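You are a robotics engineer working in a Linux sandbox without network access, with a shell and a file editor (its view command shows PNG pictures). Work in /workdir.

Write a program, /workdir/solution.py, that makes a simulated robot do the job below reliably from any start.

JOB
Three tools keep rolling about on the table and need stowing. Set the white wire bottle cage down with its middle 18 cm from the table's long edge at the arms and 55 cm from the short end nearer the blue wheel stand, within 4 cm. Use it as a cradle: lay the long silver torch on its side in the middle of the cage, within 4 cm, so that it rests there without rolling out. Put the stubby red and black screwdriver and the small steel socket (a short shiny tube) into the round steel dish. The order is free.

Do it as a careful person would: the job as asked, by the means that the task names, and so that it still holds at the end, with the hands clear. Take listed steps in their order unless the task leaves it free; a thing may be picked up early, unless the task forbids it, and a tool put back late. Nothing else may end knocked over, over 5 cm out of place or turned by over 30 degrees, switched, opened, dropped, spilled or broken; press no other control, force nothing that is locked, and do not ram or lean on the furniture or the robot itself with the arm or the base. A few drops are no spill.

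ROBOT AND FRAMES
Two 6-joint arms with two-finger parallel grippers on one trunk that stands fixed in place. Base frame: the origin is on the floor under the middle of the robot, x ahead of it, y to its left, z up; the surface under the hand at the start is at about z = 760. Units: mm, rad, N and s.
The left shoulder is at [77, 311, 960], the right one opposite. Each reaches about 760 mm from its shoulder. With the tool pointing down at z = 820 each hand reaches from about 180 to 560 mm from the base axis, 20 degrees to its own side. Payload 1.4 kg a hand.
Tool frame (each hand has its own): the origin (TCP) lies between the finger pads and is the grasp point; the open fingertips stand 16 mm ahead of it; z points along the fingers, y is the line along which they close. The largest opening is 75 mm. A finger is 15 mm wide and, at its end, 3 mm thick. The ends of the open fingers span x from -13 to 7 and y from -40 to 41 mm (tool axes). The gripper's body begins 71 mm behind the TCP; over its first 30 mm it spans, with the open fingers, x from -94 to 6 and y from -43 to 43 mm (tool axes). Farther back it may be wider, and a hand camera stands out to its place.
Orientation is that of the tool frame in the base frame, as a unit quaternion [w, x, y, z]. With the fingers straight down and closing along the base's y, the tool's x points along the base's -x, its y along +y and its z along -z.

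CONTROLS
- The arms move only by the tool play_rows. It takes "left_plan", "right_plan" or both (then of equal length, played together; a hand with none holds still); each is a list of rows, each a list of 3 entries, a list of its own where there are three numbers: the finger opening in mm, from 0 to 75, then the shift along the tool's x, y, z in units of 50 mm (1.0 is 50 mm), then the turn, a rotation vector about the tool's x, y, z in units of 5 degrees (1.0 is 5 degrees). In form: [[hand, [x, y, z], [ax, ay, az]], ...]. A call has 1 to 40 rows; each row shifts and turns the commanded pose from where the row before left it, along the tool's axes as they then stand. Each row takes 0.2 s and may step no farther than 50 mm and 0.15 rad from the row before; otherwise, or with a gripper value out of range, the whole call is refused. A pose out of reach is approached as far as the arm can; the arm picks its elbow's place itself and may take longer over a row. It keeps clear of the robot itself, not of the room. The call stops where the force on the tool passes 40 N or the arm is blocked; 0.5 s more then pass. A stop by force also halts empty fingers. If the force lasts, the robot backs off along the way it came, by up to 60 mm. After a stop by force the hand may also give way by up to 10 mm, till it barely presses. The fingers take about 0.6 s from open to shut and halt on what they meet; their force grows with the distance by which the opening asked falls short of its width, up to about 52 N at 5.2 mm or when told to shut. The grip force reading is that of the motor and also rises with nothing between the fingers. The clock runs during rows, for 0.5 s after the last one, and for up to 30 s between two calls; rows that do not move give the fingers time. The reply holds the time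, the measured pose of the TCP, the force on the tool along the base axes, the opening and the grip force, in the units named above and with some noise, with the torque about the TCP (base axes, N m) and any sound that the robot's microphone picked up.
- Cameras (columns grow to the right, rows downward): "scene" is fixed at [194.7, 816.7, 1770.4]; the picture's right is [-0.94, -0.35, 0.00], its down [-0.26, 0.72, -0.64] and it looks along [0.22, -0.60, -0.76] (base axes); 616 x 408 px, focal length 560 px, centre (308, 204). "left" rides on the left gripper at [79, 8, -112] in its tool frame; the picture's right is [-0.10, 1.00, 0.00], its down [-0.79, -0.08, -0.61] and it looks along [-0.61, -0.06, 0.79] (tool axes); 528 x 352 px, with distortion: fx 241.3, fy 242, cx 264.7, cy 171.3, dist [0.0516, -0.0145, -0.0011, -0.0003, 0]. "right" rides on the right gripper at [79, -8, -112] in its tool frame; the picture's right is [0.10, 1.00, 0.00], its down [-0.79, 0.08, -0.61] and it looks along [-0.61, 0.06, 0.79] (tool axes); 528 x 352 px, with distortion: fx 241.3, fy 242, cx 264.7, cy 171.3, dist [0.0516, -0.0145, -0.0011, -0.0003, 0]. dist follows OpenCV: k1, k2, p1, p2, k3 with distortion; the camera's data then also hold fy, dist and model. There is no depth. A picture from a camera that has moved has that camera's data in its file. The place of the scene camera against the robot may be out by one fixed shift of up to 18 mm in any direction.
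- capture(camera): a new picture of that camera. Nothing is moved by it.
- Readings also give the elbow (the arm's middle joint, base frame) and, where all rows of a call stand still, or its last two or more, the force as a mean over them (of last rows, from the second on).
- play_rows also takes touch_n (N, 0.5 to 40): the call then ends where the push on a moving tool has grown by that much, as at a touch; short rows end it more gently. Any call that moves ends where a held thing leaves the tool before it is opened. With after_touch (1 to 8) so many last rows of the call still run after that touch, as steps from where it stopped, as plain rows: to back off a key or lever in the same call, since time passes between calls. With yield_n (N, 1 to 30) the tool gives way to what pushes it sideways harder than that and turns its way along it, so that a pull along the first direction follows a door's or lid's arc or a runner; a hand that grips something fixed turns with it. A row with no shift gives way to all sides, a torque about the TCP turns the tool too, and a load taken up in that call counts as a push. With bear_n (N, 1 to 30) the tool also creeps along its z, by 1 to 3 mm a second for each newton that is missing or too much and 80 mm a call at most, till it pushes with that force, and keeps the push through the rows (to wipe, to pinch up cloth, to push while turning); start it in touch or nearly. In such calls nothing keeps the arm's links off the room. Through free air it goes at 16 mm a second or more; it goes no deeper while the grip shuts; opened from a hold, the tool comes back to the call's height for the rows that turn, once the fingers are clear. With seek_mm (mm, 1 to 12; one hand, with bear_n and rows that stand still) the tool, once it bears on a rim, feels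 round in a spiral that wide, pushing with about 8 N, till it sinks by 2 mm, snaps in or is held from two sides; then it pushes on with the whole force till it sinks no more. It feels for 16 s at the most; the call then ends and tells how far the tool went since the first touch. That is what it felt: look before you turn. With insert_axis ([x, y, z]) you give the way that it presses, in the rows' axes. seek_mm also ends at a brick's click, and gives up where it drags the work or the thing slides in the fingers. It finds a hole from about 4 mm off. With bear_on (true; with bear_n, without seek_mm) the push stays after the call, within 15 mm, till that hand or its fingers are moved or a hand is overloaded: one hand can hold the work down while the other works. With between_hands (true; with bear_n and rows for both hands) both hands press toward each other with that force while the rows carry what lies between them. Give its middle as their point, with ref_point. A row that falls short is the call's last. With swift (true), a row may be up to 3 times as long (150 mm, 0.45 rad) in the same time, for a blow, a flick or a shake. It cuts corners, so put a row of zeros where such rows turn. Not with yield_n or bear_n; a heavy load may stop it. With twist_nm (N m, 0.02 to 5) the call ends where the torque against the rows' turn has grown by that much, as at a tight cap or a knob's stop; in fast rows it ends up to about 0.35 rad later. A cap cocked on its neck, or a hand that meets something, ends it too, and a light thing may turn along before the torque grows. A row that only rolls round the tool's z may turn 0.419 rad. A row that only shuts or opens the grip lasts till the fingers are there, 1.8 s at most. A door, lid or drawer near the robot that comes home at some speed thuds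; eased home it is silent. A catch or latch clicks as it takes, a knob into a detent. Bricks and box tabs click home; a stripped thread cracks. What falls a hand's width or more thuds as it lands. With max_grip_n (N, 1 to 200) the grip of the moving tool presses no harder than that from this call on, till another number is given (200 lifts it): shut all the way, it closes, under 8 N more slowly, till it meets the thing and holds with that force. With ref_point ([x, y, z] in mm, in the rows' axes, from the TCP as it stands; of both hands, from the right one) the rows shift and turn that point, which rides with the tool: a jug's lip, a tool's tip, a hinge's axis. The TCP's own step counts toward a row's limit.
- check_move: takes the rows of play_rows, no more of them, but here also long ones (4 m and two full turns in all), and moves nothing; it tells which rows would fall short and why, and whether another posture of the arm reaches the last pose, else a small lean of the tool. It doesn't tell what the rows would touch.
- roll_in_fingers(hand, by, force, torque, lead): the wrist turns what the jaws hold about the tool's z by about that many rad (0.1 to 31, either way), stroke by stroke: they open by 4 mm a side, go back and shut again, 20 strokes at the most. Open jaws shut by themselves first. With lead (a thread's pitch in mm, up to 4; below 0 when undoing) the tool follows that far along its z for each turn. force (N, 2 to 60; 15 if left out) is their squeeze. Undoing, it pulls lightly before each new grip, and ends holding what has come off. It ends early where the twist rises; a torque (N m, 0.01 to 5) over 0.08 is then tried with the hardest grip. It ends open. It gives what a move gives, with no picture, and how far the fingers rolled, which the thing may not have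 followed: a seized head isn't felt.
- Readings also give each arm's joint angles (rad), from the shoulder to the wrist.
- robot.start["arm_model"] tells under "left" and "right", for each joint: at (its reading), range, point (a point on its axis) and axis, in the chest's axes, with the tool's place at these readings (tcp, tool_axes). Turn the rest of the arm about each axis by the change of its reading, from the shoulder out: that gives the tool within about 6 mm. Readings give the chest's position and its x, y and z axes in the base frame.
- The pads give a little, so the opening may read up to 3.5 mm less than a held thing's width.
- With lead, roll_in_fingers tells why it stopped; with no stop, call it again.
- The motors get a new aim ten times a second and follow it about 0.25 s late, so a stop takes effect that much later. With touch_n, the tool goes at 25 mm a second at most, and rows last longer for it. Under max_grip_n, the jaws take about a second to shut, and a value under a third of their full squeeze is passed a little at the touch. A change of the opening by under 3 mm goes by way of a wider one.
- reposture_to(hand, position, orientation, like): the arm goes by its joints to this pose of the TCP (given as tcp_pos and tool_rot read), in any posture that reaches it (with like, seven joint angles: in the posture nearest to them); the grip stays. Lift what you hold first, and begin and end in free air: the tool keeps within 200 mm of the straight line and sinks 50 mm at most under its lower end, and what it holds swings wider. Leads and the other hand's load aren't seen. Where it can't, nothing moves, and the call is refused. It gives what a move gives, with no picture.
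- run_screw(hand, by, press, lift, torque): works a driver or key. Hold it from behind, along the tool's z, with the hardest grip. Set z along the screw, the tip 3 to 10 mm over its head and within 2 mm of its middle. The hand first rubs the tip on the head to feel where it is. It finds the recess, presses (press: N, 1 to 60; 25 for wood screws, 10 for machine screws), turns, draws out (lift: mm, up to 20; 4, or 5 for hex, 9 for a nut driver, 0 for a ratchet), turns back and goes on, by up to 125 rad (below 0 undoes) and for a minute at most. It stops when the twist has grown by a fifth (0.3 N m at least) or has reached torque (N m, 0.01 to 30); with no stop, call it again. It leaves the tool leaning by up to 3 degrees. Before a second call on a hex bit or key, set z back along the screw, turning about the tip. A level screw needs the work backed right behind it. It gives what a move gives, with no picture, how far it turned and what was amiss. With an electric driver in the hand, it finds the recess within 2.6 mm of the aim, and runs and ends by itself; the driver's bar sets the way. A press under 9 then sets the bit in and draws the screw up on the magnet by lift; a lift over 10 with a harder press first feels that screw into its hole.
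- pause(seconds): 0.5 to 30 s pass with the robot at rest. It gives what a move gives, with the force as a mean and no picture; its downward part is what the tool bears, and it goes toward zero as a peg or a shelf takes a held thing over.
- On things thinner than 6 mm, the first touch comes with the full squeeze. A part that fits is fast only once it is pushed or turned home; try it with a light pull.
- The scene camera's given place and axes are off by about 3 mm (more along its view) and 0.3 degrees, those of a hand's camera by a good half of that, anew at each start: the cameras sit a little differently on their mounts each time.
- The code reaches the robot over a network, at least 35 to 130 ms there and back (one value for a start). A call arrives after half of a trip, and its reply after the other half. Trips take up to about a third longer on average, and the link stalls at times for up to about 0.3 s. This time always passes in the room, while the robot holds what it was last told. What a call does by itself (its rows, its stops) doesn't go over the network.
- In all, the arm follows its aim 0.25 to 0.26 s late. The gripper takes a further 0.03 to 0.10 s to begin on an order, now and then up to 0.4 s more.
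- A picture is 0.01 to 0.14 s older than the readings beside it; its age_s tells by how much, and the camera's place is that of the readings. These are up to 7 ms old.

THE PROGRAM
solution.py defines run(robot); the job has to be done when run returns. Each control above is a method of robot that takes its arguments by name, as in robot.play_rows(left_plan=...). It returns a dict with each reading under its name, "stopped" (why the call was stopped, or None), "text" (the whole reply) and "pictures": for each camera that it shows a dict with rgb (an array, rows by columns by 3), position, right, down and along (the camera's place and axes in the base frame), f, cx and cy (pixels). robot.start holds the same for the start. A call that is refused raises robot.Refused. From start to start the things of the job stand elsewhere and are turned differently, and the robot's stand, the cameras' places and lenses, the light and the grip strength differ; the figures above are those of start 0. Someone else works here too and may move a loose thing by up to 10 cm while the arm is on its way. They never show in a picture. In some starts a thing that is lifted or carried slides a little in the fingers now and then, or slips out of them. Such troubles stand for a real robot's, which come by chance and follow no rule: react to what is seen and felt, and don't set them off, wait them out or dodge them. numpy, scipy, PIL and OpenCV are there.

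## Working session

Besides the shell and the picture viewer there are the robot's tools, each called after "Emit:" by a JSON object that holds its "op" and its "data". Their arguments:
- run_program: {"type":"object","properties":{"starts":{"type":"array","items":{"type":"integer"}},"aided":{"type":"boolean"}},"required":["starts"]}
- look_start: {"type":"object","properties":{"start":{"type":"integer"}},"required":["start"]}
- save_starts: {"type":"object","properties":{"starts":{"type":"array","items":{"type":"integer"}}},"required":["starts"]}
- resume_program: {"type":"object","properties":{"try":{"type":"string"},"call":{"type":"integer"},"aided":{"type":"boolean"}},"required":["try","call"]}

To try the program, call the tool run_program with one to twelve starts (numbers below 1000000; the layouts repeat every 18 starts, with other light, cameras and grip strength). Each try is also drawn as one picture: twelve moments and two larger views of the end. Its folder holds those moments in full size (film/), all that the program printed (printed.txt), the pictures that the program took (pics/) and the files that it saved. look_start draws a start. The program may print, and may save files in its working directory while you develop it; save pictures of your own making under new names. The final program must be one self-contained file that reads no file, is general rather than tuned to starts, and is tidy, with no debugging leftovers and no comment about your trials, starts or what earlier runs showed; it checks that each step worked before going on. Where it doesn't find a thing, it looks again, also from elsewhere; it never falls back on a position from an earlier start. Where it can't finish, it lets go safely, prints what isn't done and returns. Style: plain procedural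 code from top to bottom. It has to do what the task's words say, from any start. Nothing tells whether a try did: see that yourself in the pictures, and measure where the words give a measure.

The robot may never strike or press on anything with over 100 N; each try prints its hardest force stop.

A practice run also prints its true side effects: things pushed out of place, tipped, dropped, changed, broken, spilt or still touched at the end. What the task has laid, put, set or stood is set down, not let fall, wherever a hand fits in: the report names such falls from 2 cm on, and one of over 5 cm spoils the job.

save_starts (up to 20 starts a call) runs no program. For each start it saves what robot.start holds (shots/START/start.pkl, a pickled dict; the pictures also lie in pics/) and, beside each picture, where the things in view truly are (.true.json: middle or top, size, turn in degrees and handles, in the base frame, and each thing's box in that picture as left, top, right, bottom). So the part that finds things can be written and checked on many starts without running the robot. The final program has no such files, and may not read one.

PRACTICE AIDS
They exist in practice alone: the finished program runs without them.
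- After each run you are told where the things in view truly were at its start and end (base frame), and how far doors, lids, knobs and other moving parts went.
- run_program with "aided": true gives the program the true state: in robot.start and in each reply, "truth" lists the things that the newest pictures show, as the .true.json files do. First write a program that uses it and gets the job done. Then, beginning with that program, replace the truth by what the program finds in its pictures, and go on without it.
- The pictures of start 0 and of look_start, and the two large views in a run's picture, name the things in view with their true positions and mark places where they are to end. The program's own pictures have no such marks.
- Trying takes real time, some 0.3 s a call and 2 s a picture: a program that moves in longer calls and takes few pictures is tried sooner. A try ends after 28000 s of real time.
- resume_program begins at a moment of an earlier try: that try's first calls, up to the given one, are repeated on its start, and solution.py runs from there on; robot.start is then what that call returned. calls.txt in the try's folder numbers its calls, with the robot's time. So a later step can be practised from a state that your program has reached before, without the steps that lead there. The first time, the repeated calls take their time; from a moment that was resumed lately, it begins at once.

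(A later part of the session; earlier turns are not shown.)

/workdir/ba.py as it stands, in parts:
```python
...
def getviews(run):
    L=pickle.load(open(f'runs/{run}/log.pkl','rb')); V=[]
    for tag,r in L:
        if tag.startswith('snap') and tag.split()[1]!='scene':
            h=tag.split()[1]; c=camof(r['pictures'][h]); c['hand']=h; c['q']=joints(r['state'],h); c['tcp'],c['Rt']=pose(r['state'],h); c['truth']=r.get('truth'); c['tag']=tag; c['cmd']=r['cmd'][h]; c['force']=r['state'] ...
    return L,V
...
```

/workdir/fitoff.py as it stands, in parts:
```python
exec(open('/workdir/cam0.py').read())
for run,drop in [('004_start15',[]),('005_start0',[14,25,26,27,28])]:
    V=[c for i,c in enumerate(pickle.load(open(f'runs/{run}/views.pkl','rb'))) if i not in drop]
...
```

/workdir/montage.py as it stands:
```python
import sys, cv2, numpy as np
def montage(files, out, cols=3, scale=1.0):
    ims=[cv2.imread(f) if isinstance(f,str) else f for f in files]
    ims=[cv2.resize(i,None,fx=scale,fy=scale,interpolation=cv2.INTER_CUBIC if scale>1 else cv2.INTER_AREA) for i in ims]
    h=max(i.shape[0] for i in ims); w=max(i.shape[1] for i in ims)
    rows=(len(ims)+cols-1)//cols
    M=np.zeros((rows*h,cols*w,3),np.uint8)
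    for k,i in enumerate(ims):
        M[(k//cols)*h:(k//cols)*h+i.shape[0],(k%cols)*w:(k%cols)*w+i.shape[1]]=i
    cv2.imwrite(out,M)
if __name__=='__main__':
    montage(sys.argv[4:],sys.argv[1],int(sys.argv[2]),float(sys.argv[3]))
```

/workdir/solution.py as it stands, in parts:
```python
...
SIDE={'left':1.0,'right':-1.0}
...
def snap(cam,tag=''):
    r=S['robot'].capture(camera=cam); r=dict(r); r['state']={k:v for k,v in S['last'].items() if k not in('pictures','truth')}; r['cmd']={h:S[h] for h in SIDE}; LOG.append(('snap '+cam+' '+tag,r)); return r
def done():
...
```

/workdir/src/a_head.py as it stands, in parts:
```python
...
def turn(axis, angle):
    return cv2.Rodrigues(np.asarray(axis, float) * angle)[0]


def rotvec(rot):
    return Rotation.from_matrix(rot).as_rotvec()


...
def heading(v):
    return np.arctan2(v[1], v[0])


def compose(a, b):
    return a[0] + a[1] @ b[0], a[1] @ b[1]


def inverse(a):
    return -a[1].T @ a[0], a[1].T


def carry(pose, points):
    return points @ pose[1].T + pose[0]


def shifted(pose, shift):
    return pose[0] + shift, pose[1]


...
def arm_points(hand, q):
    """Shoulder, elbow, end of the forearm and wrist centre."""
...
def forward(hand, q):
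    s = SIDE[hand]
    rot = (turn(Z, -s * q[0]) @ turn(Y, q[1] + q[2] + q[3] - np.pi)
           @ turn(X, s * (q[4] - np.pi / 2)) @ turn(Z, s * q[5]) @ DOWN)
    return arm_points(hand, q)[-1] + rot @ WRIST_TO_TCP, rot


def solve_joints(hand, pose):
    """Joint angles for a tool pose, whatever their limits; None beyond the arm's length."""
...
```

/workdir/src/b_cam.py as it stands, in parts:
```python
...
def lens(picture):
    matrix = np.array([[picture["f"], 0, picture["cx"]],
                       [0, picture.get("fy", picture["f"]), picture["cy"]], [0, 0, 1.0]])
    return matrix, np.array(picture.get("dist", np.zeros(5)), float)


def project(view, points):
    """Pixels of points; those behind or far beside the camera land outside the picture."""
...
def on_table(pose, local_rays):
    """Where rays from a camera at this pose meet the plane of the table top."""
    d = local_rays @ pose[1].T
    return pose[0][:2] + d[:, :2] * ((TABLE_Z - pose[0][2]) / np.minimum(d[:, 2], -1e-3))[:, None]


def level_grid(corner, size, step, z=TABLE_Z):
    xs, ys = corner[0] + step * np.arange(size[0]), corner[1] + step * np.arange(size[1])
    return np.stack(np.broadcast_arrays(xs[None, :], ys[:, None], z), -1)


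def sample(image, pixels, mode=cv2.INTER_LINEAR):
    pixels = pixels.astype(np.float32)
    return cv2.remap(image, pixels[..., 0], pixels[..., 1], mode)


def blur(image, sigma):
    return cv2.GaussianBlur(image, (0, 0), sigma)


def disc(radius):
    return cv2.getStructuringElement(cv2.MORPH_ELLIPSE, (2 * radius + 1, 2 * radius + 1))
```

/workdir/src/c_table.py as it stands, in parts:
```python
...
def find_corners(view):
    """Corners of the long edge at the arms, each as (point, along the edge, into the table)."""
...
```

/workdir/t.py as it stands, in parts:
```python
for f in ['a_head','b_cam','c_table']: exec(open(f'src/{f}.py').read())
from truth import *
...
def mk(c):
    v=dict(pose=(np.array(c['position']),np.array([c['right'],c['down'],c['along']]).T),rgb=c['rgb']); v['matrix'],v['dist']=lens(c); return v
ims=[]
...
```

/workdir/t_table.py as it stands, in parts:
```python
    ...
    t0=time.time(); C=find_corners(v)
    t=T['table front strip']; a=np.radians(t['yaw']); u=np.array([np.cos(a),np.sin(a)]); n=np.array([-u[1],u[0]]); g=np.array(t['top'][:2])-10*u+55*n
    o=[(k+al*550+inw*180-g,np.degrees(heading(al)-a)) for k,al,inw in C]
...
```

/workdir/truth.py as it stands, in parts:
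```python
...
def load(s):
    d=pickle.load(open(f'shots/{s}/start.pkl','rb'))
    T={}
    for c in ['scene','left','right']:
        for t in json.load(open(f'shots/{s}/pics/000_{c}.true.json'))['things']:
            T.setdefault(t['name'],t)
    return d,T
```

View /workdir/v/m0.png

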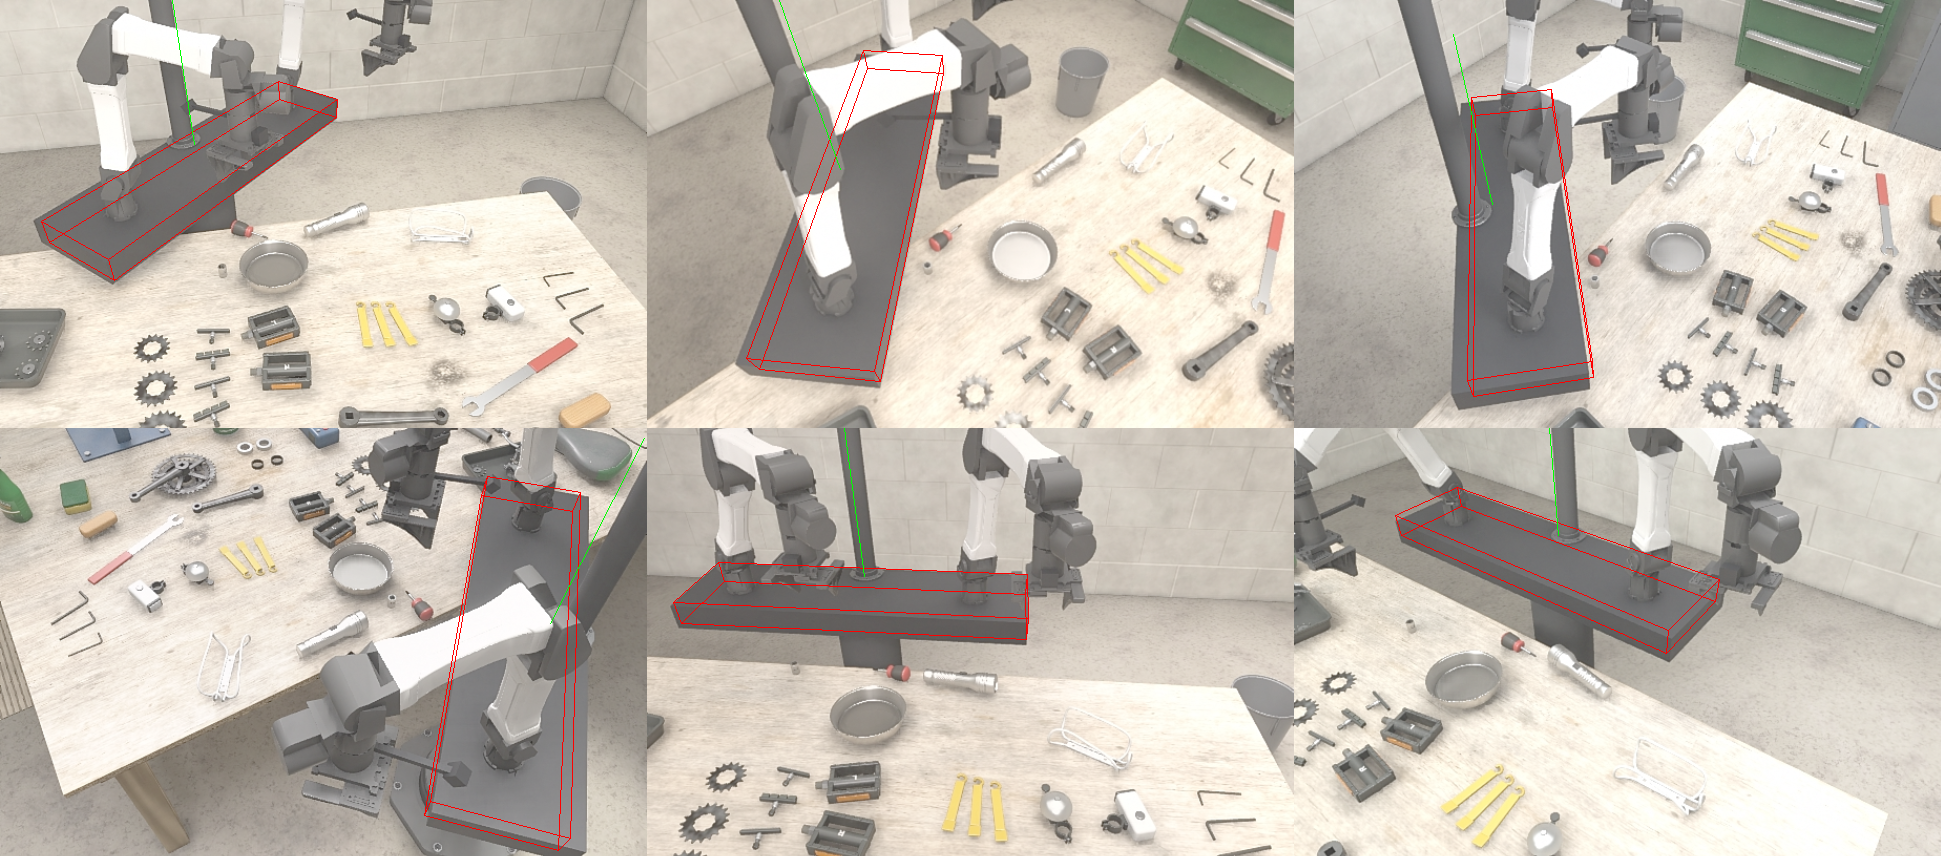

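```bash
cd /workdir
cat > src/d_map.py <<'E'

# ---------------------------------------------------------------- self-calibration on the wood grain
#
# The joints read some degrees off and the scene camera stands off its given place. Matching the
# grain of the table top between pictures tells where each picture was truly taken from.

GRAIN_CORNER, GRAIN_SIZE, GRAIN_STEP = np.array([40.0, -680.0]), (540, 850), 2.0
PATCH = 12
JOINT_DOUBT = np.radians([0.15, 0.3, 0.4, 3.0, 3.0, 6.0])
JOINT_PLAY = np.radians([0.08, 0.15, 0.2, 0.3, 0.3, 0.3])
MOUNT_DOUBT = 1.5
SCENE_DOUBT = np.array([12.0, 12.0, 12.0, 0.006, 0.006, 0.006])


def camera_pose(view, error, mount_shift):
    """Pose of a camera, given the errors of its arm's joints or of its own place and turn."""
    if view["camera"] == "scene":
        return view["given"][0] + error[:3], turn(error[3:], 1.0) @ view["given"][1]
    tool = forward(view["camera"], view["joints"] + error)
    return compose(tool, shifted(STATE["mount"][view["camera"]], mount_shift))


def wood_grain(view):
    """Top view of the grain at even contrast, and the mask of the bare wood."""
    grid = level_grid(GRAIN_CORNER, GRAIN_SIZE, GRAIN_STEP)
    pixels = project(view, grid)
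    height = view["pose"][0][2] - TABLE_Z
    distance = np.linalg.norm(grid - view["pose"][0], axis=-1)
    light = np.log(view["grey"] + 10)
    light = sample(blur(light, 0.9) if height < 300 else light, pixels)
    wood = (sample(view["free"], pixels) > 0.99) & (distance < 3.2 * height) & (inside_table(grid) > -10)
    if wood.sum() < 2000:
        return None, None
    wood &= light > np.percentile(light[wood], 70) - 0.6
    wood = cv2.erode(wood.astype(np.float32), disc(3))

    def mean(image, sigma):
        return blur(image * wood, sigma) / (blur(wood, sigma) + 1e-3)

    grain = (mean(light, 0.8) - mean(light, 4.0)) * wood
    return grain / np.sqrt(mean(grain ** 2, 6.0) + 0.004 ** 2), wood > 0


def match_grain(view, other, reach):
    """Rays to the same spots of the table in two views, or None."""
    share = cv2.blur((view["wood"] & other["wood"]).astype(np.float32), (2 * PATCH + 1,) * 2)
    spots = np.argwhere(share[PATCH:-PATCH:9, PATCH:-PATCH:9] > 0.65) * 9 + PATCH
    padded = np.pad(other["grain"], reach)
    pairs = []
    for y, x in spots[::len(spots) // 250 + 1]:
        patch = view["grain"][y - PATCH:y + PATCH + 1, x - PATCH:x + PATCH + 1]
        area = padded[y - PATCH:y + PATCH + 2 * reach + 1, x - PATCH:x + PATCH + 2 * reach + 1]
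        fit = cv2.matchTemplate(area, patch, cv2.TM_CCORR) / ((patch ** 2).sum() + 100)
        _, peak, _, (i, j) = cv2.minMaxLoc(fit)
        if peak > 0.33 and 0 < i < 2 * reach and 0 < j < 2 * reach:
            di = (fit[j, i + 1] - fit[j, i - 1]) / (4 * peak - 2 * fit[j, i + 1] - 2 * fit[j, i - 1] + 1e-6)
            dj = (fit[j + 1, i] - fit[j - 1, i]) / (4 * peak - 2 * fit[j + 1, i] - 2 * fit[j - 1, i] + 1e-6)
            pairs.append((x, y, x + i + di - reach, y + j + dj - reach))
    if len(pairs) < 15:
        return None
    pairs = np.array(pairs)
    agree = cv2.findHomography(pairs[:, :2], pairs[:, 2:], cv2.RANSAC, 0.9)[1].ravel() > 0
    if agree.sum() < max(15, 0.3 * len(pairs)):
        return None
    pairs = pairs[agree][::agree.sum() // 70 + 1]
    found = []
    for v, cells in ((view, pairs[:, :2]), (other, pairs[:, 2:])):
        points = np.c_[GRAIN_CORNER + GRAIN_STEP * cells, np.full(len(cells), TABLE_Z)]
        found.append(carry(inverse(v["grain pose"]), points))
    return found


def link_view(index, reach):
    """Match a view with the scene picture and with the hand pictures that overlap it most."""
    views = STATE["views"]
    view = views[index]
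    STATE["links"] = [link for link in STATE["links"] if link[0] != index]
    shared = [(view["wood"] & other["wood"]).sum() for other in views[1:index]]
    for k in [0] + list(np.argsort(shared)[::-1][:3] + 1):
        found = match_grain(view, views[k], reach)
        if found:
            STATE["links"].append((index, k, *found))


def adjust(rounds=3):
    """Least squares for the errors of all views, of both arms' joints and of the cameras' mounts."""
    views, count = STATE["views"], 6 * len(STATE["views"])
    first = {"left": count, "right": count + 9}
    x = np.concatenate([v["error"] for v in views] + [STATE["bias"]["left"], STATE["bias"]["right"]])
    prior = np.diag(1 / np.r_[SCENE_DOUBT, np.tile(JOINT_PLAY, len(views) - 1),
                              np.tile(np.r_[JOINT_DOUBT, [MOUNT_DOUBT] * 3], 2)])
    columns = [np.r_[0:6, 0:3]]
    for k, view in enumerate(views[1:], 1):
        at = first[view["camera"]]
        prior[6 * k:6 * k + 6, at:at + 6] = -np.diag(1 / JOINT_PLAY)
        columns.append(np.r_[6 * k:6 * k + 6, at + 6:at + 9])
    nudges = np.vstack([np.zeros(9), np.eye(9) * 1e-5])
    for _ in range(rounds):
        poses = [[camera_pose(v, (x[c] + n)[:6], (x[c] + n)[6:]) for n in nudges] for v, c in zip(views, columns)]
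        normal, slope = prior.T @ prior, prior.T @ (prior @ x)
        for a, b, rays_a, rays_b in STATE["links"]:
            hits_a = np.array([on_table(p, rays_a).ravel() for p in poses[a]])
            hits_b = np.array([on_table(p, rays_b).ravel() for p in poses[b]])
            miss = hits_a[0] - hits_b[0]
            doubt = 2.0 if b == 0 else np.repeat(np.hypot(rays_a[:, 2], rays_b[:, 2]), 2) / 350
            weight = 1 / (doubt ** 2 + miss ** 2 / (1 + np.median(miss ** 2)))
            change = np.vstack([hits_a[1:] - hits_a[0], hits_b[0] - hits_b[1:]]) / 1e-5
            both = np.r_[columns[a], columns[b]]
            np.add.at(normal, np.ix_(both, both), (change * weight) @ change.T)
            np.add.at(slope, both, (change * weight) @ miss)
        x = x - np.linalg.solve(normal, slope)
    for hand in SIDE:
        STATE["bias"][hand] = x[first[hand]:first[hand] + 9]
    for view, c in zip(views, columns):
        view["error"] = x[c][:6]
        view["pose"] = camera_pose(view, x[c][:6], x[c][6:])


def lay_grain(view):
    view["grain"], view["wood"] = wood_grain(view)
    view["grain pose"] = view["pose"]
    return view["grain"] is not None


def calibrate_with(view):
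    """Tie a hand picture to the earlier ones and renew what is known of that arm's errors."""
    if lay_grain(view):
        STATE["views"].append(view)
        for reach in (32, 10):
            link_view(len(STATE["views"]) - 1, reach)
            adjust()
            drift = np.linalg.norm(rotvec(view["pose"][1] @ view["grain pose"][1].T))
            if drift < 0.015 or not lay_grain(view):
                break
        if view["grain"] is None:
            STATE["views"].pop()
            STATE["links"] = [link for link in STATE["links"] if link[0] < len(STATE["views"])]
    STATE["offset"][view["camera"]] = view["error"]


def make_view(camera, picture):
    axes = np.array([picture["right"], picture["down"], picture["along"]], float).T
    view = {"camera": camera, "rgb": np.asarray(picture["rgb"])}
    view["given"] = np.array(picture["position"], float), Rotation.from_matrix(axes).as_matrix()
    view["matrix"], view["dist"] = lens(picture)
    view["grey"] = view["rgb"].astype(np.float32).mean(2)
    if camera == "scene":
        view["error"] = STATE["views"][0]["error"] if STATE["views"] else np.zeros(6)
        view["pose"] = camera_pose(view, view["error"], None)
    else:
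        STATE["mount"].setdefault(camera, compose(inverse(read_pose(camera)), view["given"]))
        view["joints"] = solve_joints(camera, compose(view["given"], inverse(STATE["mount"][camera])))
        if view["joints"] is None:
            view["joints"] = read_joints(camera)
        view["error"] = STATE["bias"][camera][:6]
        view["pose"] = camera_pose(view, view["error"], STATE["bias"][camera][6:])
    view["free"] = unhidden(view)
    return view


def unhidden(view):
    """Mask of what the robot's own hands and arms leave in view."""
    free = np.ones(view["grey"].shape, np.float32)
    for hand in SIDE:
        tool, opening = tool_pose(hand), finger_gap(hand)
        if hand == view["camera"]:
            solids = [carry(tool, part) for part in hand_solids(opening)[:3]]
        else:
            solids = [carry(tool, part) for part in hand_solids(opening)] + arm_solids(hand, true_joints(hand))
        for solid in solids:
            if carry(inverse(view["pose"]), solid)[:, 2].min() > 20:
                cv2.fillConvexPoly(free, cv2.convexHull(project(view, solid).astype(np.int32)), 0)
    return cv2.erode(free, disc(5 if view["camera"] in SIDE else 2))


def look(camera):
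    view = make_view(camera, STATE["robot"].capture(camera=camera)["pictures"][camera])
    if camera in SIDE:
        calibrate_with(view)
    return view

E
cat >> src/c_table.py <<'E'

def inside_table(points):
    """How far points lie inside the two edges at the known corner."""
    corner, along, inward = STATE["table"]
    return np.minimum((points[..., :2] - corner) @ along, (points[..., :2] - corner) @ inward)


def table_point(from_end, from_edge):
    corner, along, inward = STATE["table"]
    return corner + from_end * along + from_edge * inward

E
cat > src/e_body.py <<'E'

# ---------------------------------------------------------------- the robot's body

FINGER_Z = np.array([-71.0, -53.0, -45.0, -36.0, -25.0, -12.0, 0.0, 16.0])
FINGER_BACK = np.array([-94.0, -94.0, -94.0, -64.0, -46.0, -32.0, -20.0, -7.0])
FINGER_THICK = np.array([25.0, 23.5, 20.0, 16.5, 12.0, 6.8, 4.8, 3.0])
FINGER_FRONT = 7.0
PALM = np.array([[-94.0, -46.0, -101.0], [7.0, 46.0, -58.0]])
MOTOR = np.array([[-78.0, -34.0, -215.0], [-10.0, 34.0, -101.0]])
CAMERA_ARM = np.array([[-10.0, -24.0, -146.0], [106.0, 24.0, -104.0]])
BEAM = np.array([[-95.0, -430.0, 806.0], [172.0, 430.0, 880.0]])
MAST = np.array([[-95.0, -45.0, 0.0], [0.0, 45.0, 2000.0]])


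def read_pose(hand):
    reading = STATE["reading"]
    return (np.array(reading[hand + "_tcp_pos"], float),
            Rotation.from_quat(np.roll(reading[hand + "_tool_rot"], -1)).as_matrix())


def read_joints(hand):
    return np.delete(STATE["reading"][hand + "_joint angles"], 2)


def true_joints(hand):
    return read_joints(hand) + STATE["offset"][hand]


def tool_pose(hand):
    return forward(hand, true_joints(hand))


def finger_gap(hand):
    return STATE["reading"][hand + "_finger_gap"]


def box_corners(box):
    return np.array([[x, y, z] for x in box[:, 0] for y in box[:, 1] for z in box[:, 2]])


def box_distance(points, box):
    beyond = np.maximum(box[0] - points, points - box[1])
    return np.linalg.norm(np.maximum(beyond, 0), axis=-1) + np.minimum(beyond.max(-1), 0)


def hand_solids(opening):
    """Corner points of the two fingers, the palm, the motor and the camera, in tool axes."""
    front, inner = np.full(len(FINGER_Z), FINGER_FRONT), np.full(len(FINGER_Z), opening / 2)
    finger = np.vstack([np.c_[x, y, FINGER_Z] for x in (front, FINGER_BACK) for y in (inner, inner + FINGER_THICK)])
    return [finger, finger * [1, -1, 1], box_corners(PALM), box_corners(MOTOR), box_corners(CAMERA_ARM)]


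def arm_solids(hand, q):
    joints, cube = arm_points(hand, q), box_corners(np.array([[-42.0] * 3, [42.0] * 3]))
    return [np.vstack([a + cube, b + cube]) for a, b in zip(joints, joints[1:])]


def arm_balls(hand, q):
    """The arm's links as rows of (x, y, z, radius)."""
    joints = arm_points(hand, q)
    points = np.vstack([np.linspace(a, b, 5) for a, b in zip(joints, joints[1:])])
    return np.c_[points, np.full(len(points), 52.0)]


def hand_distance(points, opening):
    """Distance of points, in tool axes, from the hand."""
    x, y, z = points[:, 0], np.abs(points[:, 1]) - opening / 2, points[:, 2]
    beyond = np.c_[np.maximum(x - FINGER_FRONT, 0.7 * (np.interp(z, FINGER_Z, FINGER_BACK) - x)),
                   np.maximum(-y, 0.93 * (y - np.interp(z, FINGER_Z, FINGER_THICK))),
                   np.maximum(z - FINGER_Z[-1], FINGER_Z[0] - z)]
    finger = np.linalg.norm(np.maximum(beyond, 0), axis=1) + np.minimum(beyond.max(1), 0)
    return np.min([finger] + [box_distance(points, box) for box in (PALM, MOTOR, CAMERA_ARM)], axis=0)

E
cat > t_map.py <<'E'
for f in ['a_head','b_cam','c_table','d_map','e_body']: exec(open(f'src/{f}.py').read())
import pickle,time,sys
from montage import montage
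np.set_printoptions(precision=2,suppress=True,linewidth=160)
def replay(run,verbose=True):
    L=pickle.load(open(f'runs/{run}/log.pkl','rb')); st=L[0][1]
    STATE.update(reading=st,views=[],links=[],mount={},bias={h:np.zeros(9) for h in SIDE},offset={h:np.zeros(6) for h in SIDE})
    sc=make_view('scene',st['pictures']['scene']); STATE['table']=find_corners(sc)[0]; lay_grain(sc); STATE['views'].append(sc)
    out=[]
    for h in SIDE: calibrate_with(make_view(h,st['pictures'][h]))
    for tag,r in L:
        if tag.startswith('snap') and tag.split()[1]!='scene':
            h=tag.split()[1]; STATE['reading']=r['state']; t0=time.time(); v=make_view(h,r['pictures'][h]); p0=v['pose']; calibrate_with(v); out.append(v)
            k=len(STATE['views'])-1; lk=[l for l in STATE['links'] if l[0]==k]
            if verbose: print(h,'%.1fs'%(time.time()-t0),[(int(l[1]),len(l[2]),round(float(np.std(on_table(v['pose'],l[2])-on_table(STATE['views'][l[1]]['pose'],l[3]))),1)) for l in lk],v['pose'][0]-p0[0],np.degrees(v['error']))
    print(STATE['bias'],sc['error'])
    t=[t for t in st['truth'] if t['name']=='table front strip'][0]; a=np.radians(t['yaw']); u=np.array([np.cos(a),np.sin(a)]); n=np.array([-u[1],u[0]]); g=np.array(t['top'][:2])-10*u+55*n
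    print('goal err before',table_point(550,180)-g); STATE['table']=find_corners(sc)[0]; print('after',(table_point(550,180)-g)@np.c_[u,n],np.degrees(heading(STATE['table'][1])-a))
    return out
if __name__=='__main__':
    replay('004_start15'); V=replay('005_start0')
    montage([(v['rgb'][:,:,::-1]*(0.5+0.5*v['free'][...,None])).astype(np.uint8) for v in [V[0],V[21],V[26],STATE['views'][0]]],'v/m0.png',2)
E
python3 t_map.py | cut -c1-170 | awk 'NR<9 || (NR>24&&NR<36) || NR>52'
```

```text
left 0.2s [(0, 44, 0.4), (1, 50, 0.6)] [-0.72 -0.07 -1.3 ] [ 0.    0.16 -0.12  1.26 -1.54  2.46]
left 0.2s [(0, 53, 0.4), (1, 63, 0.5), (3, 35, 0.9)] [-1.92  1.23  0.34] [ 0.02  0.13  0.01  1.29 -1.4   2.44]
left 0.2s [(0, 63, 0.5), (1, 48, 0.4), (3, 64, 0.6), (4, 51, 0.9)] [-0.89  1.12 -0.67] [ 0.01  0.19 -0.07  1.04 -1.37  2.28]
left 0.2s [(0, 52, 0.5), (1, 48, 0.6), (4, 62, 0.6), (3, 56, 0.8)] [ 0.03  0.91 -0.63] [-0.07  0.32 -0.16  1.13 -1.42  2.11]
left 0.2s [(0, 54, 0.6), (1, 56, 0.4), (3, 63, 0.5), (4, 57, 0.4)] [-0.54  0.47 -0.44] [-0.06  0.33 -0.15  1.23 -1.52  2.12]
left 0.2s [(0, 50, 0.5), (7, 52, 0.5), (3, 36, 0.6), (1, 46, 0.4)] [-0.8  -0.02 -1.27] [-0.07  0.3   0.2   0.85 -1.58  2.21]
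left 0.2s [(0, 52, 0.4), (3, 64, 0.5), (1, 52, 0.5), (8, 48, 0.6)] [-1.2   3.16  0.17] [-0.43  0.06  0.02  0.95 -1.52  1.79]
left 0.2s [(0, 53, 0.6), (5, 68, 0.6), (1, 66, 0.6), (6, 65, 0.7)] [-1.21  0.89 -0.41] [-0.3   0.15  0.19  1.24 -1.14  2.11]
left 0.3s [(0, 36, 0.5), (1, 38, 0.4), (11, 44, 0.6), (19, 53, 0.4)] [ 0.54  0.51 -0.55] [-0.6   0.25 -0.21  0.88 -0.76  1.57]
left 0.3s [(0, 37, 0.3), (18, 62, 0.4), (1, 56, 0.5), (24, 51, 0.5)] [0.19 0.38 0.62] [-0.58  0.28 -0.11  1.05 -0.59  1.53]
{'left': array([-0.01,  0.  , -0.  ,  0.02, -0.02,  0.02,  0.47,  2.02, -0.4 ]), 'right': array([-0.  , -0.01,  0.01, -0.03,  0.01,  0.03,  4.53, -0.37,  0.21])} [-11.9  
goal err before [-5.24  4.45]
after [ 3.38 -2.96] 0.3971105564654814
right 0.1s [(0, 52, 0.5), (2, 53, 0.4)] [-1.96  1.62  1.94] [-0.   -0.06 -0.26  1.87  0.97  6.54]
right 0.1s [(0, 56, 0.5), (2, 48, 0.5), (3, 24, 0.6)] [-0.08 -1.22 -0.66] [-0.19  0.22 -0.31  1.77  0.99  6.57]
right 0.1s [(0, 36, 0.6), (3, 49, 0.5), (2, 50, 0.4), (4, 24, 0.4)] [-0.75 -0.71 -0.6 ] [-0.1   0.28 -0.19  1.65  0.89  6.64]
right 0.2s [(0, 40, 0.5), (2, 61, 0.5), (3, 54, 0.3), (4, 54, 0.3)] [-1.55 -0.59 -0.85] [-0.06  0.22  0.01  1.63  0.8   6.66]
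right 0.2s [(0, 48, 0.5), (6, 42, 0.3), (2, 62, 0.6), (3, 64, 0.5)] [ 0.05 -0.36 -0.45] [-0.12  0.36 -0.13  1.65  1.1   6.6 ]
right 0.2s [(0, 40, 0.5), (5, 37, 0.6), (2, 61, 0.6), (3, 60, 0.5)] [ 0.72  0.49 -1.26] [-0.05  0.29 -0.24  1.26  0.69  6.27]
right 0.4s [(0, 43, 0.7), (25, 56, 0.3), (24, 51, 0.5), (2, 45, 0.7)] [-0.68  0.31 -0.37] [-0.18  0.04  0.25  1.6   1.18  6.  ]
right 0.5s [(0, 60, 0.5), (26, 49, 0.5), (25, 62, 0.5), (24, 57, 0.6)] [-0.58 -0.24 -0.16] [-0.25 -0.04  0.37  1.53  1.16  5.97]
left 0.5s [(0, 47, 0.7), (19, 61, 0.6), (21, 52, 0.6), (3, 52, 0.7)] [ -6.61 -11.18   1.67] [ 0.49 -1.28  0.21 -1.38  2.04 -1.98]
left 0.5s [(0, 69, 0.6), (28, 56, 0.5), (19, 62, 0.7), (2, 61, 0.6)] [-1.56 -1.02  0.67] [ 0.45 -1.29  0.21 -1.41  2.06 -2.01]
left 0.3s [(0, 67, 0.6), (29, 67, 0.5), (28, 56, 0.5), (19, 52, 0.7)] [-0.86 -0.35  0.32] [ 0.43 -1.29  0.23 -1.44  2.05 -2.02]
left 0.4s [(0, 61, 0.8), (29, 48, 0.7), (30, 65, 0.7), (28, 54, 0.7)] [-4.1   0.33  2.96] [ 0.71 -1.9  -0.13 -1.03  1.63 -1.45]
{'left': array([ 0.01, -0.02,  0.  , -0.03,  0.03, -0.03, -1.49, -3.83,  7.39]), 'right': array([-0.01,  0.  ,  0.  ,  0.03,  0.02,  0.11,  0.97, -1.78, -0.45])} [ 22.77 
goal err before [0.93 1.02]
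after [8.57 3.26] -1.0344499111200356
```

View /workdir/v/m0.png

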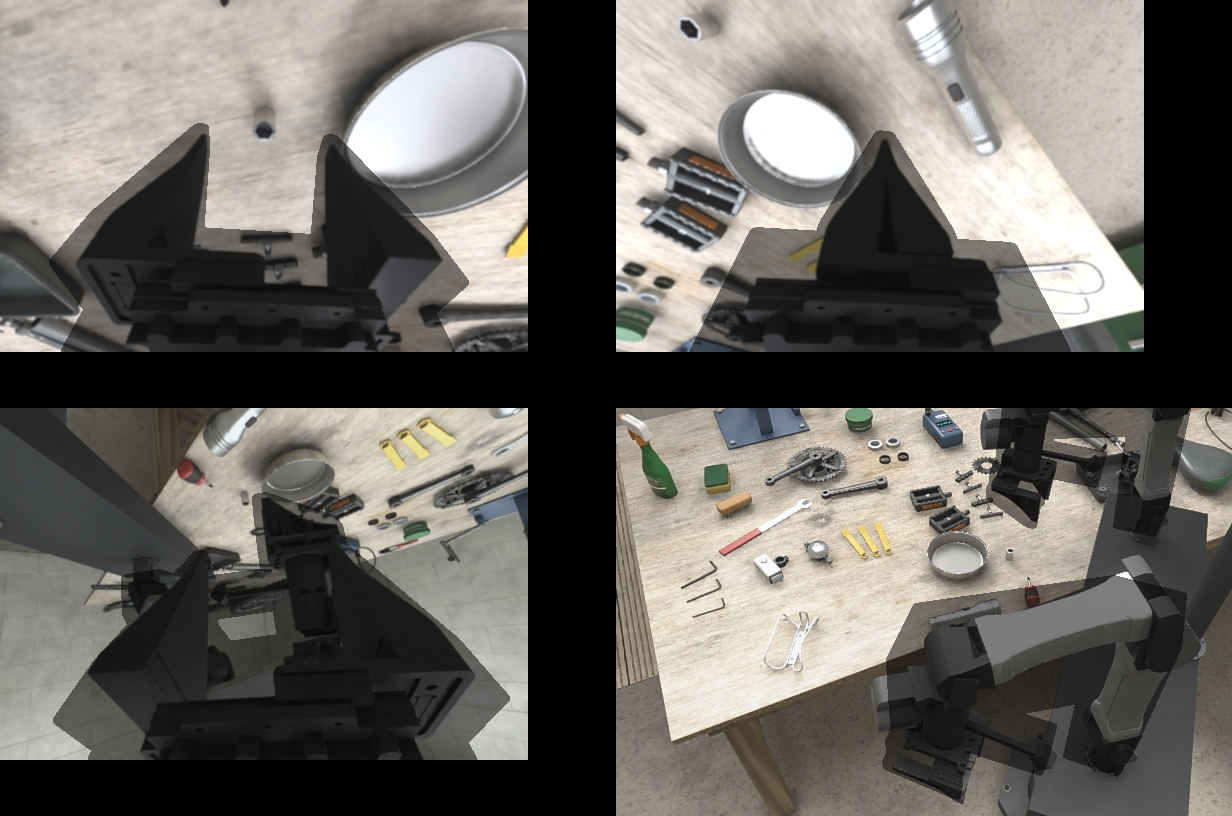

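```bash
cd /workdir && ls -la . src runs && cat src/a_head.py src/b_cam.py
```

```text
.:
total 104
drwxr-xr-x  8 agent agent 4096 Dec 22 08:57 .
drwxr-xr-x 22 root  root  4096 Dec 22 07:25 ..
-rw-r--r--  1 agent agent 3546 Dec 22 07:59 ba.py
-rw-r--r--  1 agent agent 1408 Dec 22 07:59 cam0.py
-rw-r--r--  1 agent agent  663 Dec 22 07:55 ex1.py
-rw-r--r--  1 agent agent 1306 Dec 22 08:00 ex2.py
-rw-r--r--  1 agent agent 1993 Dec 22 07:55 ex_common.py
-rw-r--r--  1 agent agent 3144 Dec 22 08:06 fitcage.py
-rw-r--r--  1 agent agent  957 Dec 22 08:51 fitoff.py
-rw-r--r--  1 agent agent 1224 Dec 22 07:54 k0.py
-rw-r--r--  1 agent agent 1603 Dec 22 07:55 lib0.py
-rw-r--r--  1 agent agent  638 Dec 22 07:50 montage.py
drwxr-xr-x  2 agent agent 4096 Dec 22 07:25 pics
drwxr-xr-x  6 agent agent 4096 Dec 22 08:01 runs
drwxr-xr-x 80 agent agent 4096 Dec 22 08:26 shots
-rw-r--r--  1 agent agent 4902 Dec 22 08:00 solution.py
drwxr-xr-x  2 agent agent 4096 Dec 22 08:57 src
drwxr-xr-x  3 agent agent 4096 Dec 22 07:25 start0
-rw-r--r--  1 agent agent  891 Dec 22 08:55 t.py
-rw-r--r--  1 agent agent 1813 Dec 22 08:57 t_map.py
-rw-r--r--  1 agent agent  848 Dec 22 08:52 t_table.py
-rw-r--r--  1 agent agent  281 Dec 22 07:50 truth.py
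drwxr-xr-x  2 agent agent 4096 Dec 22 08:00 v
-rw-r--r--  1 agent agent 1134 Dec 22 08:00 vol.py

runs:
total 24
drwxr-xr-x 6 agent agent 4096 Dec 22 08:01 .
drwxr-xr-x 8 agent agent 4096 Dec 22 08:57 ..
drwxr-xr-x 3 agent agent 4096 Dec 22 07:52 002_start6
drwxr-xr-x 4 agent agent 4096 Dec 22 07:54 003_start6
drwxr-xr-x 4 agent agent 4096 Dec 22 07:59 004_start15
drwxr-xr-x 4 agent agent 4096 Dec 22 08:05 005_start0

src:
total 36
drwxr-xr-x 2 agent agent 4096 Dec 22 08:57 .
drwxr-xr-x 8 agent agent 4096 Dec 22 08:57 ..
-rw-r--r-- 1 agent agent 3335 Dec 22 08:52 a_head.py
-rw-r--r-- 1 agent agent 1942 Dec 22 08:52 b_cam.py
-rw-r--r-- 1 agent agent 2734 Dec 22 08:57 c_table.py
-rw-r--r-- 1 agent agent 8719 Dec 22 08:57 d_map.py
-rw-r--r-- 1 agent agent 2960 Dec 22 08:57 e_body.py
"""Stow three tools: the torch in the bottle cage, the screwdriver and the socket in the dish.

Lengths are in mm and angles in rad, in the robot's base frame unless said otherwise.
A pose is a pair (position, rotation matrix).
"""
import cv2
import numpy as np
from scipy.interpolate import CubicSpline
from scipy.ndimage import map_coordinates
from scipy.optimize import minimize
from scipy.spatial import cKDTree
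from scipy.spatial.transform import Rotation

X, Y, Z = np.eye(3)
TABLE_Z = 760.0
GOAL_FROM_END, GOAL_FROM_EDGE = 550.0, 180.0

STATE = {}


# ---------------------------------------------------------------- kinematics

SIDE = {"left": 1.0, "right": -1.0}
DOWN = np.diag([-1.0, 1.0, -1.0])
UPPER_ARM, FOREARM, FOREARM_BEND, WRIST_LINK = 264.0, np.hypot(245, 60), np.arctan2(60, 245), 74.0
WRIST_TO_TCP = np.array([44.0, 0.0, 166.3])
JOINT_LOW = np.array([-2.583, -1.535, 0.035, -1.535, 0.035, -2.059])
JOINT_HIGH = np.array([3.019, 2.059, 3.054, 1.535, 3.106, 2.059])


def turn(axis, angle):
    return cv2.Rodrigues(np.asarray(axis, float) * angle)[0]


def rotvec(rot):
    return Rotation.from_matrix(rot).as_rotvec()


def unit(v):
    return v / np.linalg.norm(v)


def heading(v):
    return np.arctan2(v[1], v[0])


def compose(a, b):
    return a[0] + a[1] @ b[0], a[1] @ b[1]


def inverse(a):
    return -a[1].T @ a[0], a[1].T


def carry(pose, points):
    return points @ pose[1].T + pose[0]


def shifted(pose, shift):
    return pose[0] + shift, pose[1]


def lying(x, y, yaw):
    return np.array([x, y, TABLE_Z]), turn(Z, yaw)


def arm_root(hand):
    return np.array([60.0, 300.0 * SIDE[hand], 960.0])


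def arm_points(hand, q):
    """Shoulder, elbow, end of the forearm and wrist centre."""
    fore, pitch = q[1] + q[2] - FOREARM_BEND, q[1] + q[2] + q[3] - np.pi
    links = np.array([[20.0, 0, 0],
                      [UPPER_ARM * np.sin(q[1]), 0, UPPER_ARM * np.cos(q[1])],
                      [FOREARM * np.sin(fore), 0, FOREARM * np.cos(fore)],
                      [-WRIST_LINK * np.sin(pitch), 0, -WRIST_LINK * np.cos(pitch)]])
    return carry((arm_root(hand), turn(Z, -SIDE[hand] * q[0])), np.cumsum(links, axis=0))


def forward(hand, q):
    s = SIDE[hand]
    rot = (turn(Z, -s * q[0]) @ turn(Y, q[1] + q[2] + q[3] - np.pi)
           @ turn(X, s * (q[4] - np.pi / 2)) @ turn(Z, s * q[5]) @ DOWN)
    return arm_points(hand, q)[-1] + rot @ WRIST_TO_TCP, rot


def solve_joints(hand, pose):
    """Joint angles for a tool pose, whatever their limits; None beyond the arm's length."""
    s = SIDE[hand]
    wrist = pose[0] - pose[1] @ WRIST_TO_TCP - arm_root(hand)
    yaw = heading(wrist)
    m = turn(Z, -yaw) @ pose[1] @ DOWN
    pitch = np.arctan2(m[0, 2], m[2, 2])
    out = np.hypot(wrist[0], wrist[1]) - 20 + WRIST_LINK * np.sin(pitch)
    up = wrist[2] + WRIST_LINK * np.cos(pitch)
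    cosine = (out ** 2 + up ** 2 - UPPER_ARM ** 2 - FOREARM ** 2) / (2 * UPPER_ARM * FOREARM)
    if abs(cosine) > 1:
        return None
    bend = np.arccos(cosine)
    shoulder = np.arctan2(out, up) - np.arctan2(FOREARM * np.sin(bend), UPPER_ARM + FOREARM * cosine)
    elbow = bend + FOREARM_BEND
    return np.array([-s * yaw, shoulder, elbow, pitch + np.pi - shoulder - elbow,
                     np.pi / 2 - s * np.arcsin(np.clip(m[1, 2], -1, 1)), s * np.arctan2(m[1, 0], m[1, 1])])


# ---------------------------------------------------------------- pictures

def lens(picture):
    matrix = np.array([[picture["f"], 0, picture["cx"]],
                       [0, picture.get("fy", picture["f"]), picture["cy"]], [0, 0, 1.0]])
    return matrix, np.array(picture.get("dist", np.zeros(5)), float)


def project(view, points):
    """Pixels of points; those behind or far beside the camera land outside the picture."""
    local = (points - view["pose"][0]) @ view["pose"][1]
    depth = np.maximum(local[..., 2], 1e-3)
    x, y = np.clip(local[..., 0] / depth, -1.6, 1.6), np.clip(local[..., 1] / depth, -1.6, 1.6)
    k1, k2, p1, p2, k3 = view["dist"]
    r2 = x * x + y * y
    gain = 1 + r2 * (k1 + r2 * (k2 + r2 * k3))
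    u = x * gain + 2 * p1 * x * y + p2 * (r2 + 2 * x * x)
    v = y * gain + 2 * p2 * x * y + p1 * (r2 + 2 * y * y)
    m = view["matrix"]
    return np.stack([m[0, 0] * u + m[0, 2], m[1, 1] * v + m[1, 2]], -1)


def rays(view, pixels):
    flat = cv2.undistortPoints(np.asarray(pixels, float).reshape(-1, 1, 2), view["matrix"], view["dist"])
    return np.c_[flat.reshape(-1, 2), np.ones(len(flat))]


def on_table(pose, local_rays):
    """Where rays from a camera at this pose meet the plane of the table top."""
    d = local_rays @ pose[1].T
    return pose[0][:2] + d[:, :2] * ((TABLE_Z - pose[0][2]) / np.minimum(d[:, 2], -1e-3))[:, None]


def level_grid(corner, size, step, z=TABLE_Z):
    xs, ys = corner[0] + step * np.arange(size[0]), corner[1] + step * np.arange(size[1])
    return np.stack(np.broadcast_arrays(xs[None, :], ys[:, None], z), -1)


def sample(image, pixels, mode=cv2.INTER_LINEAR):
    pixels = pixels.astype(np.float32)
    return cv2.remap(image, pixels[..., 0], pixels[..., 1], mode)


def blur(image, sigma):
    return cv2.GaussianBlur(image, (0, 0), sigma)


def disc(radius):
    return cv2.getStructuringElement(cv2.MORPH_ELLIPSE, (2 * radius + 1, 2 * radius + 1))
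```

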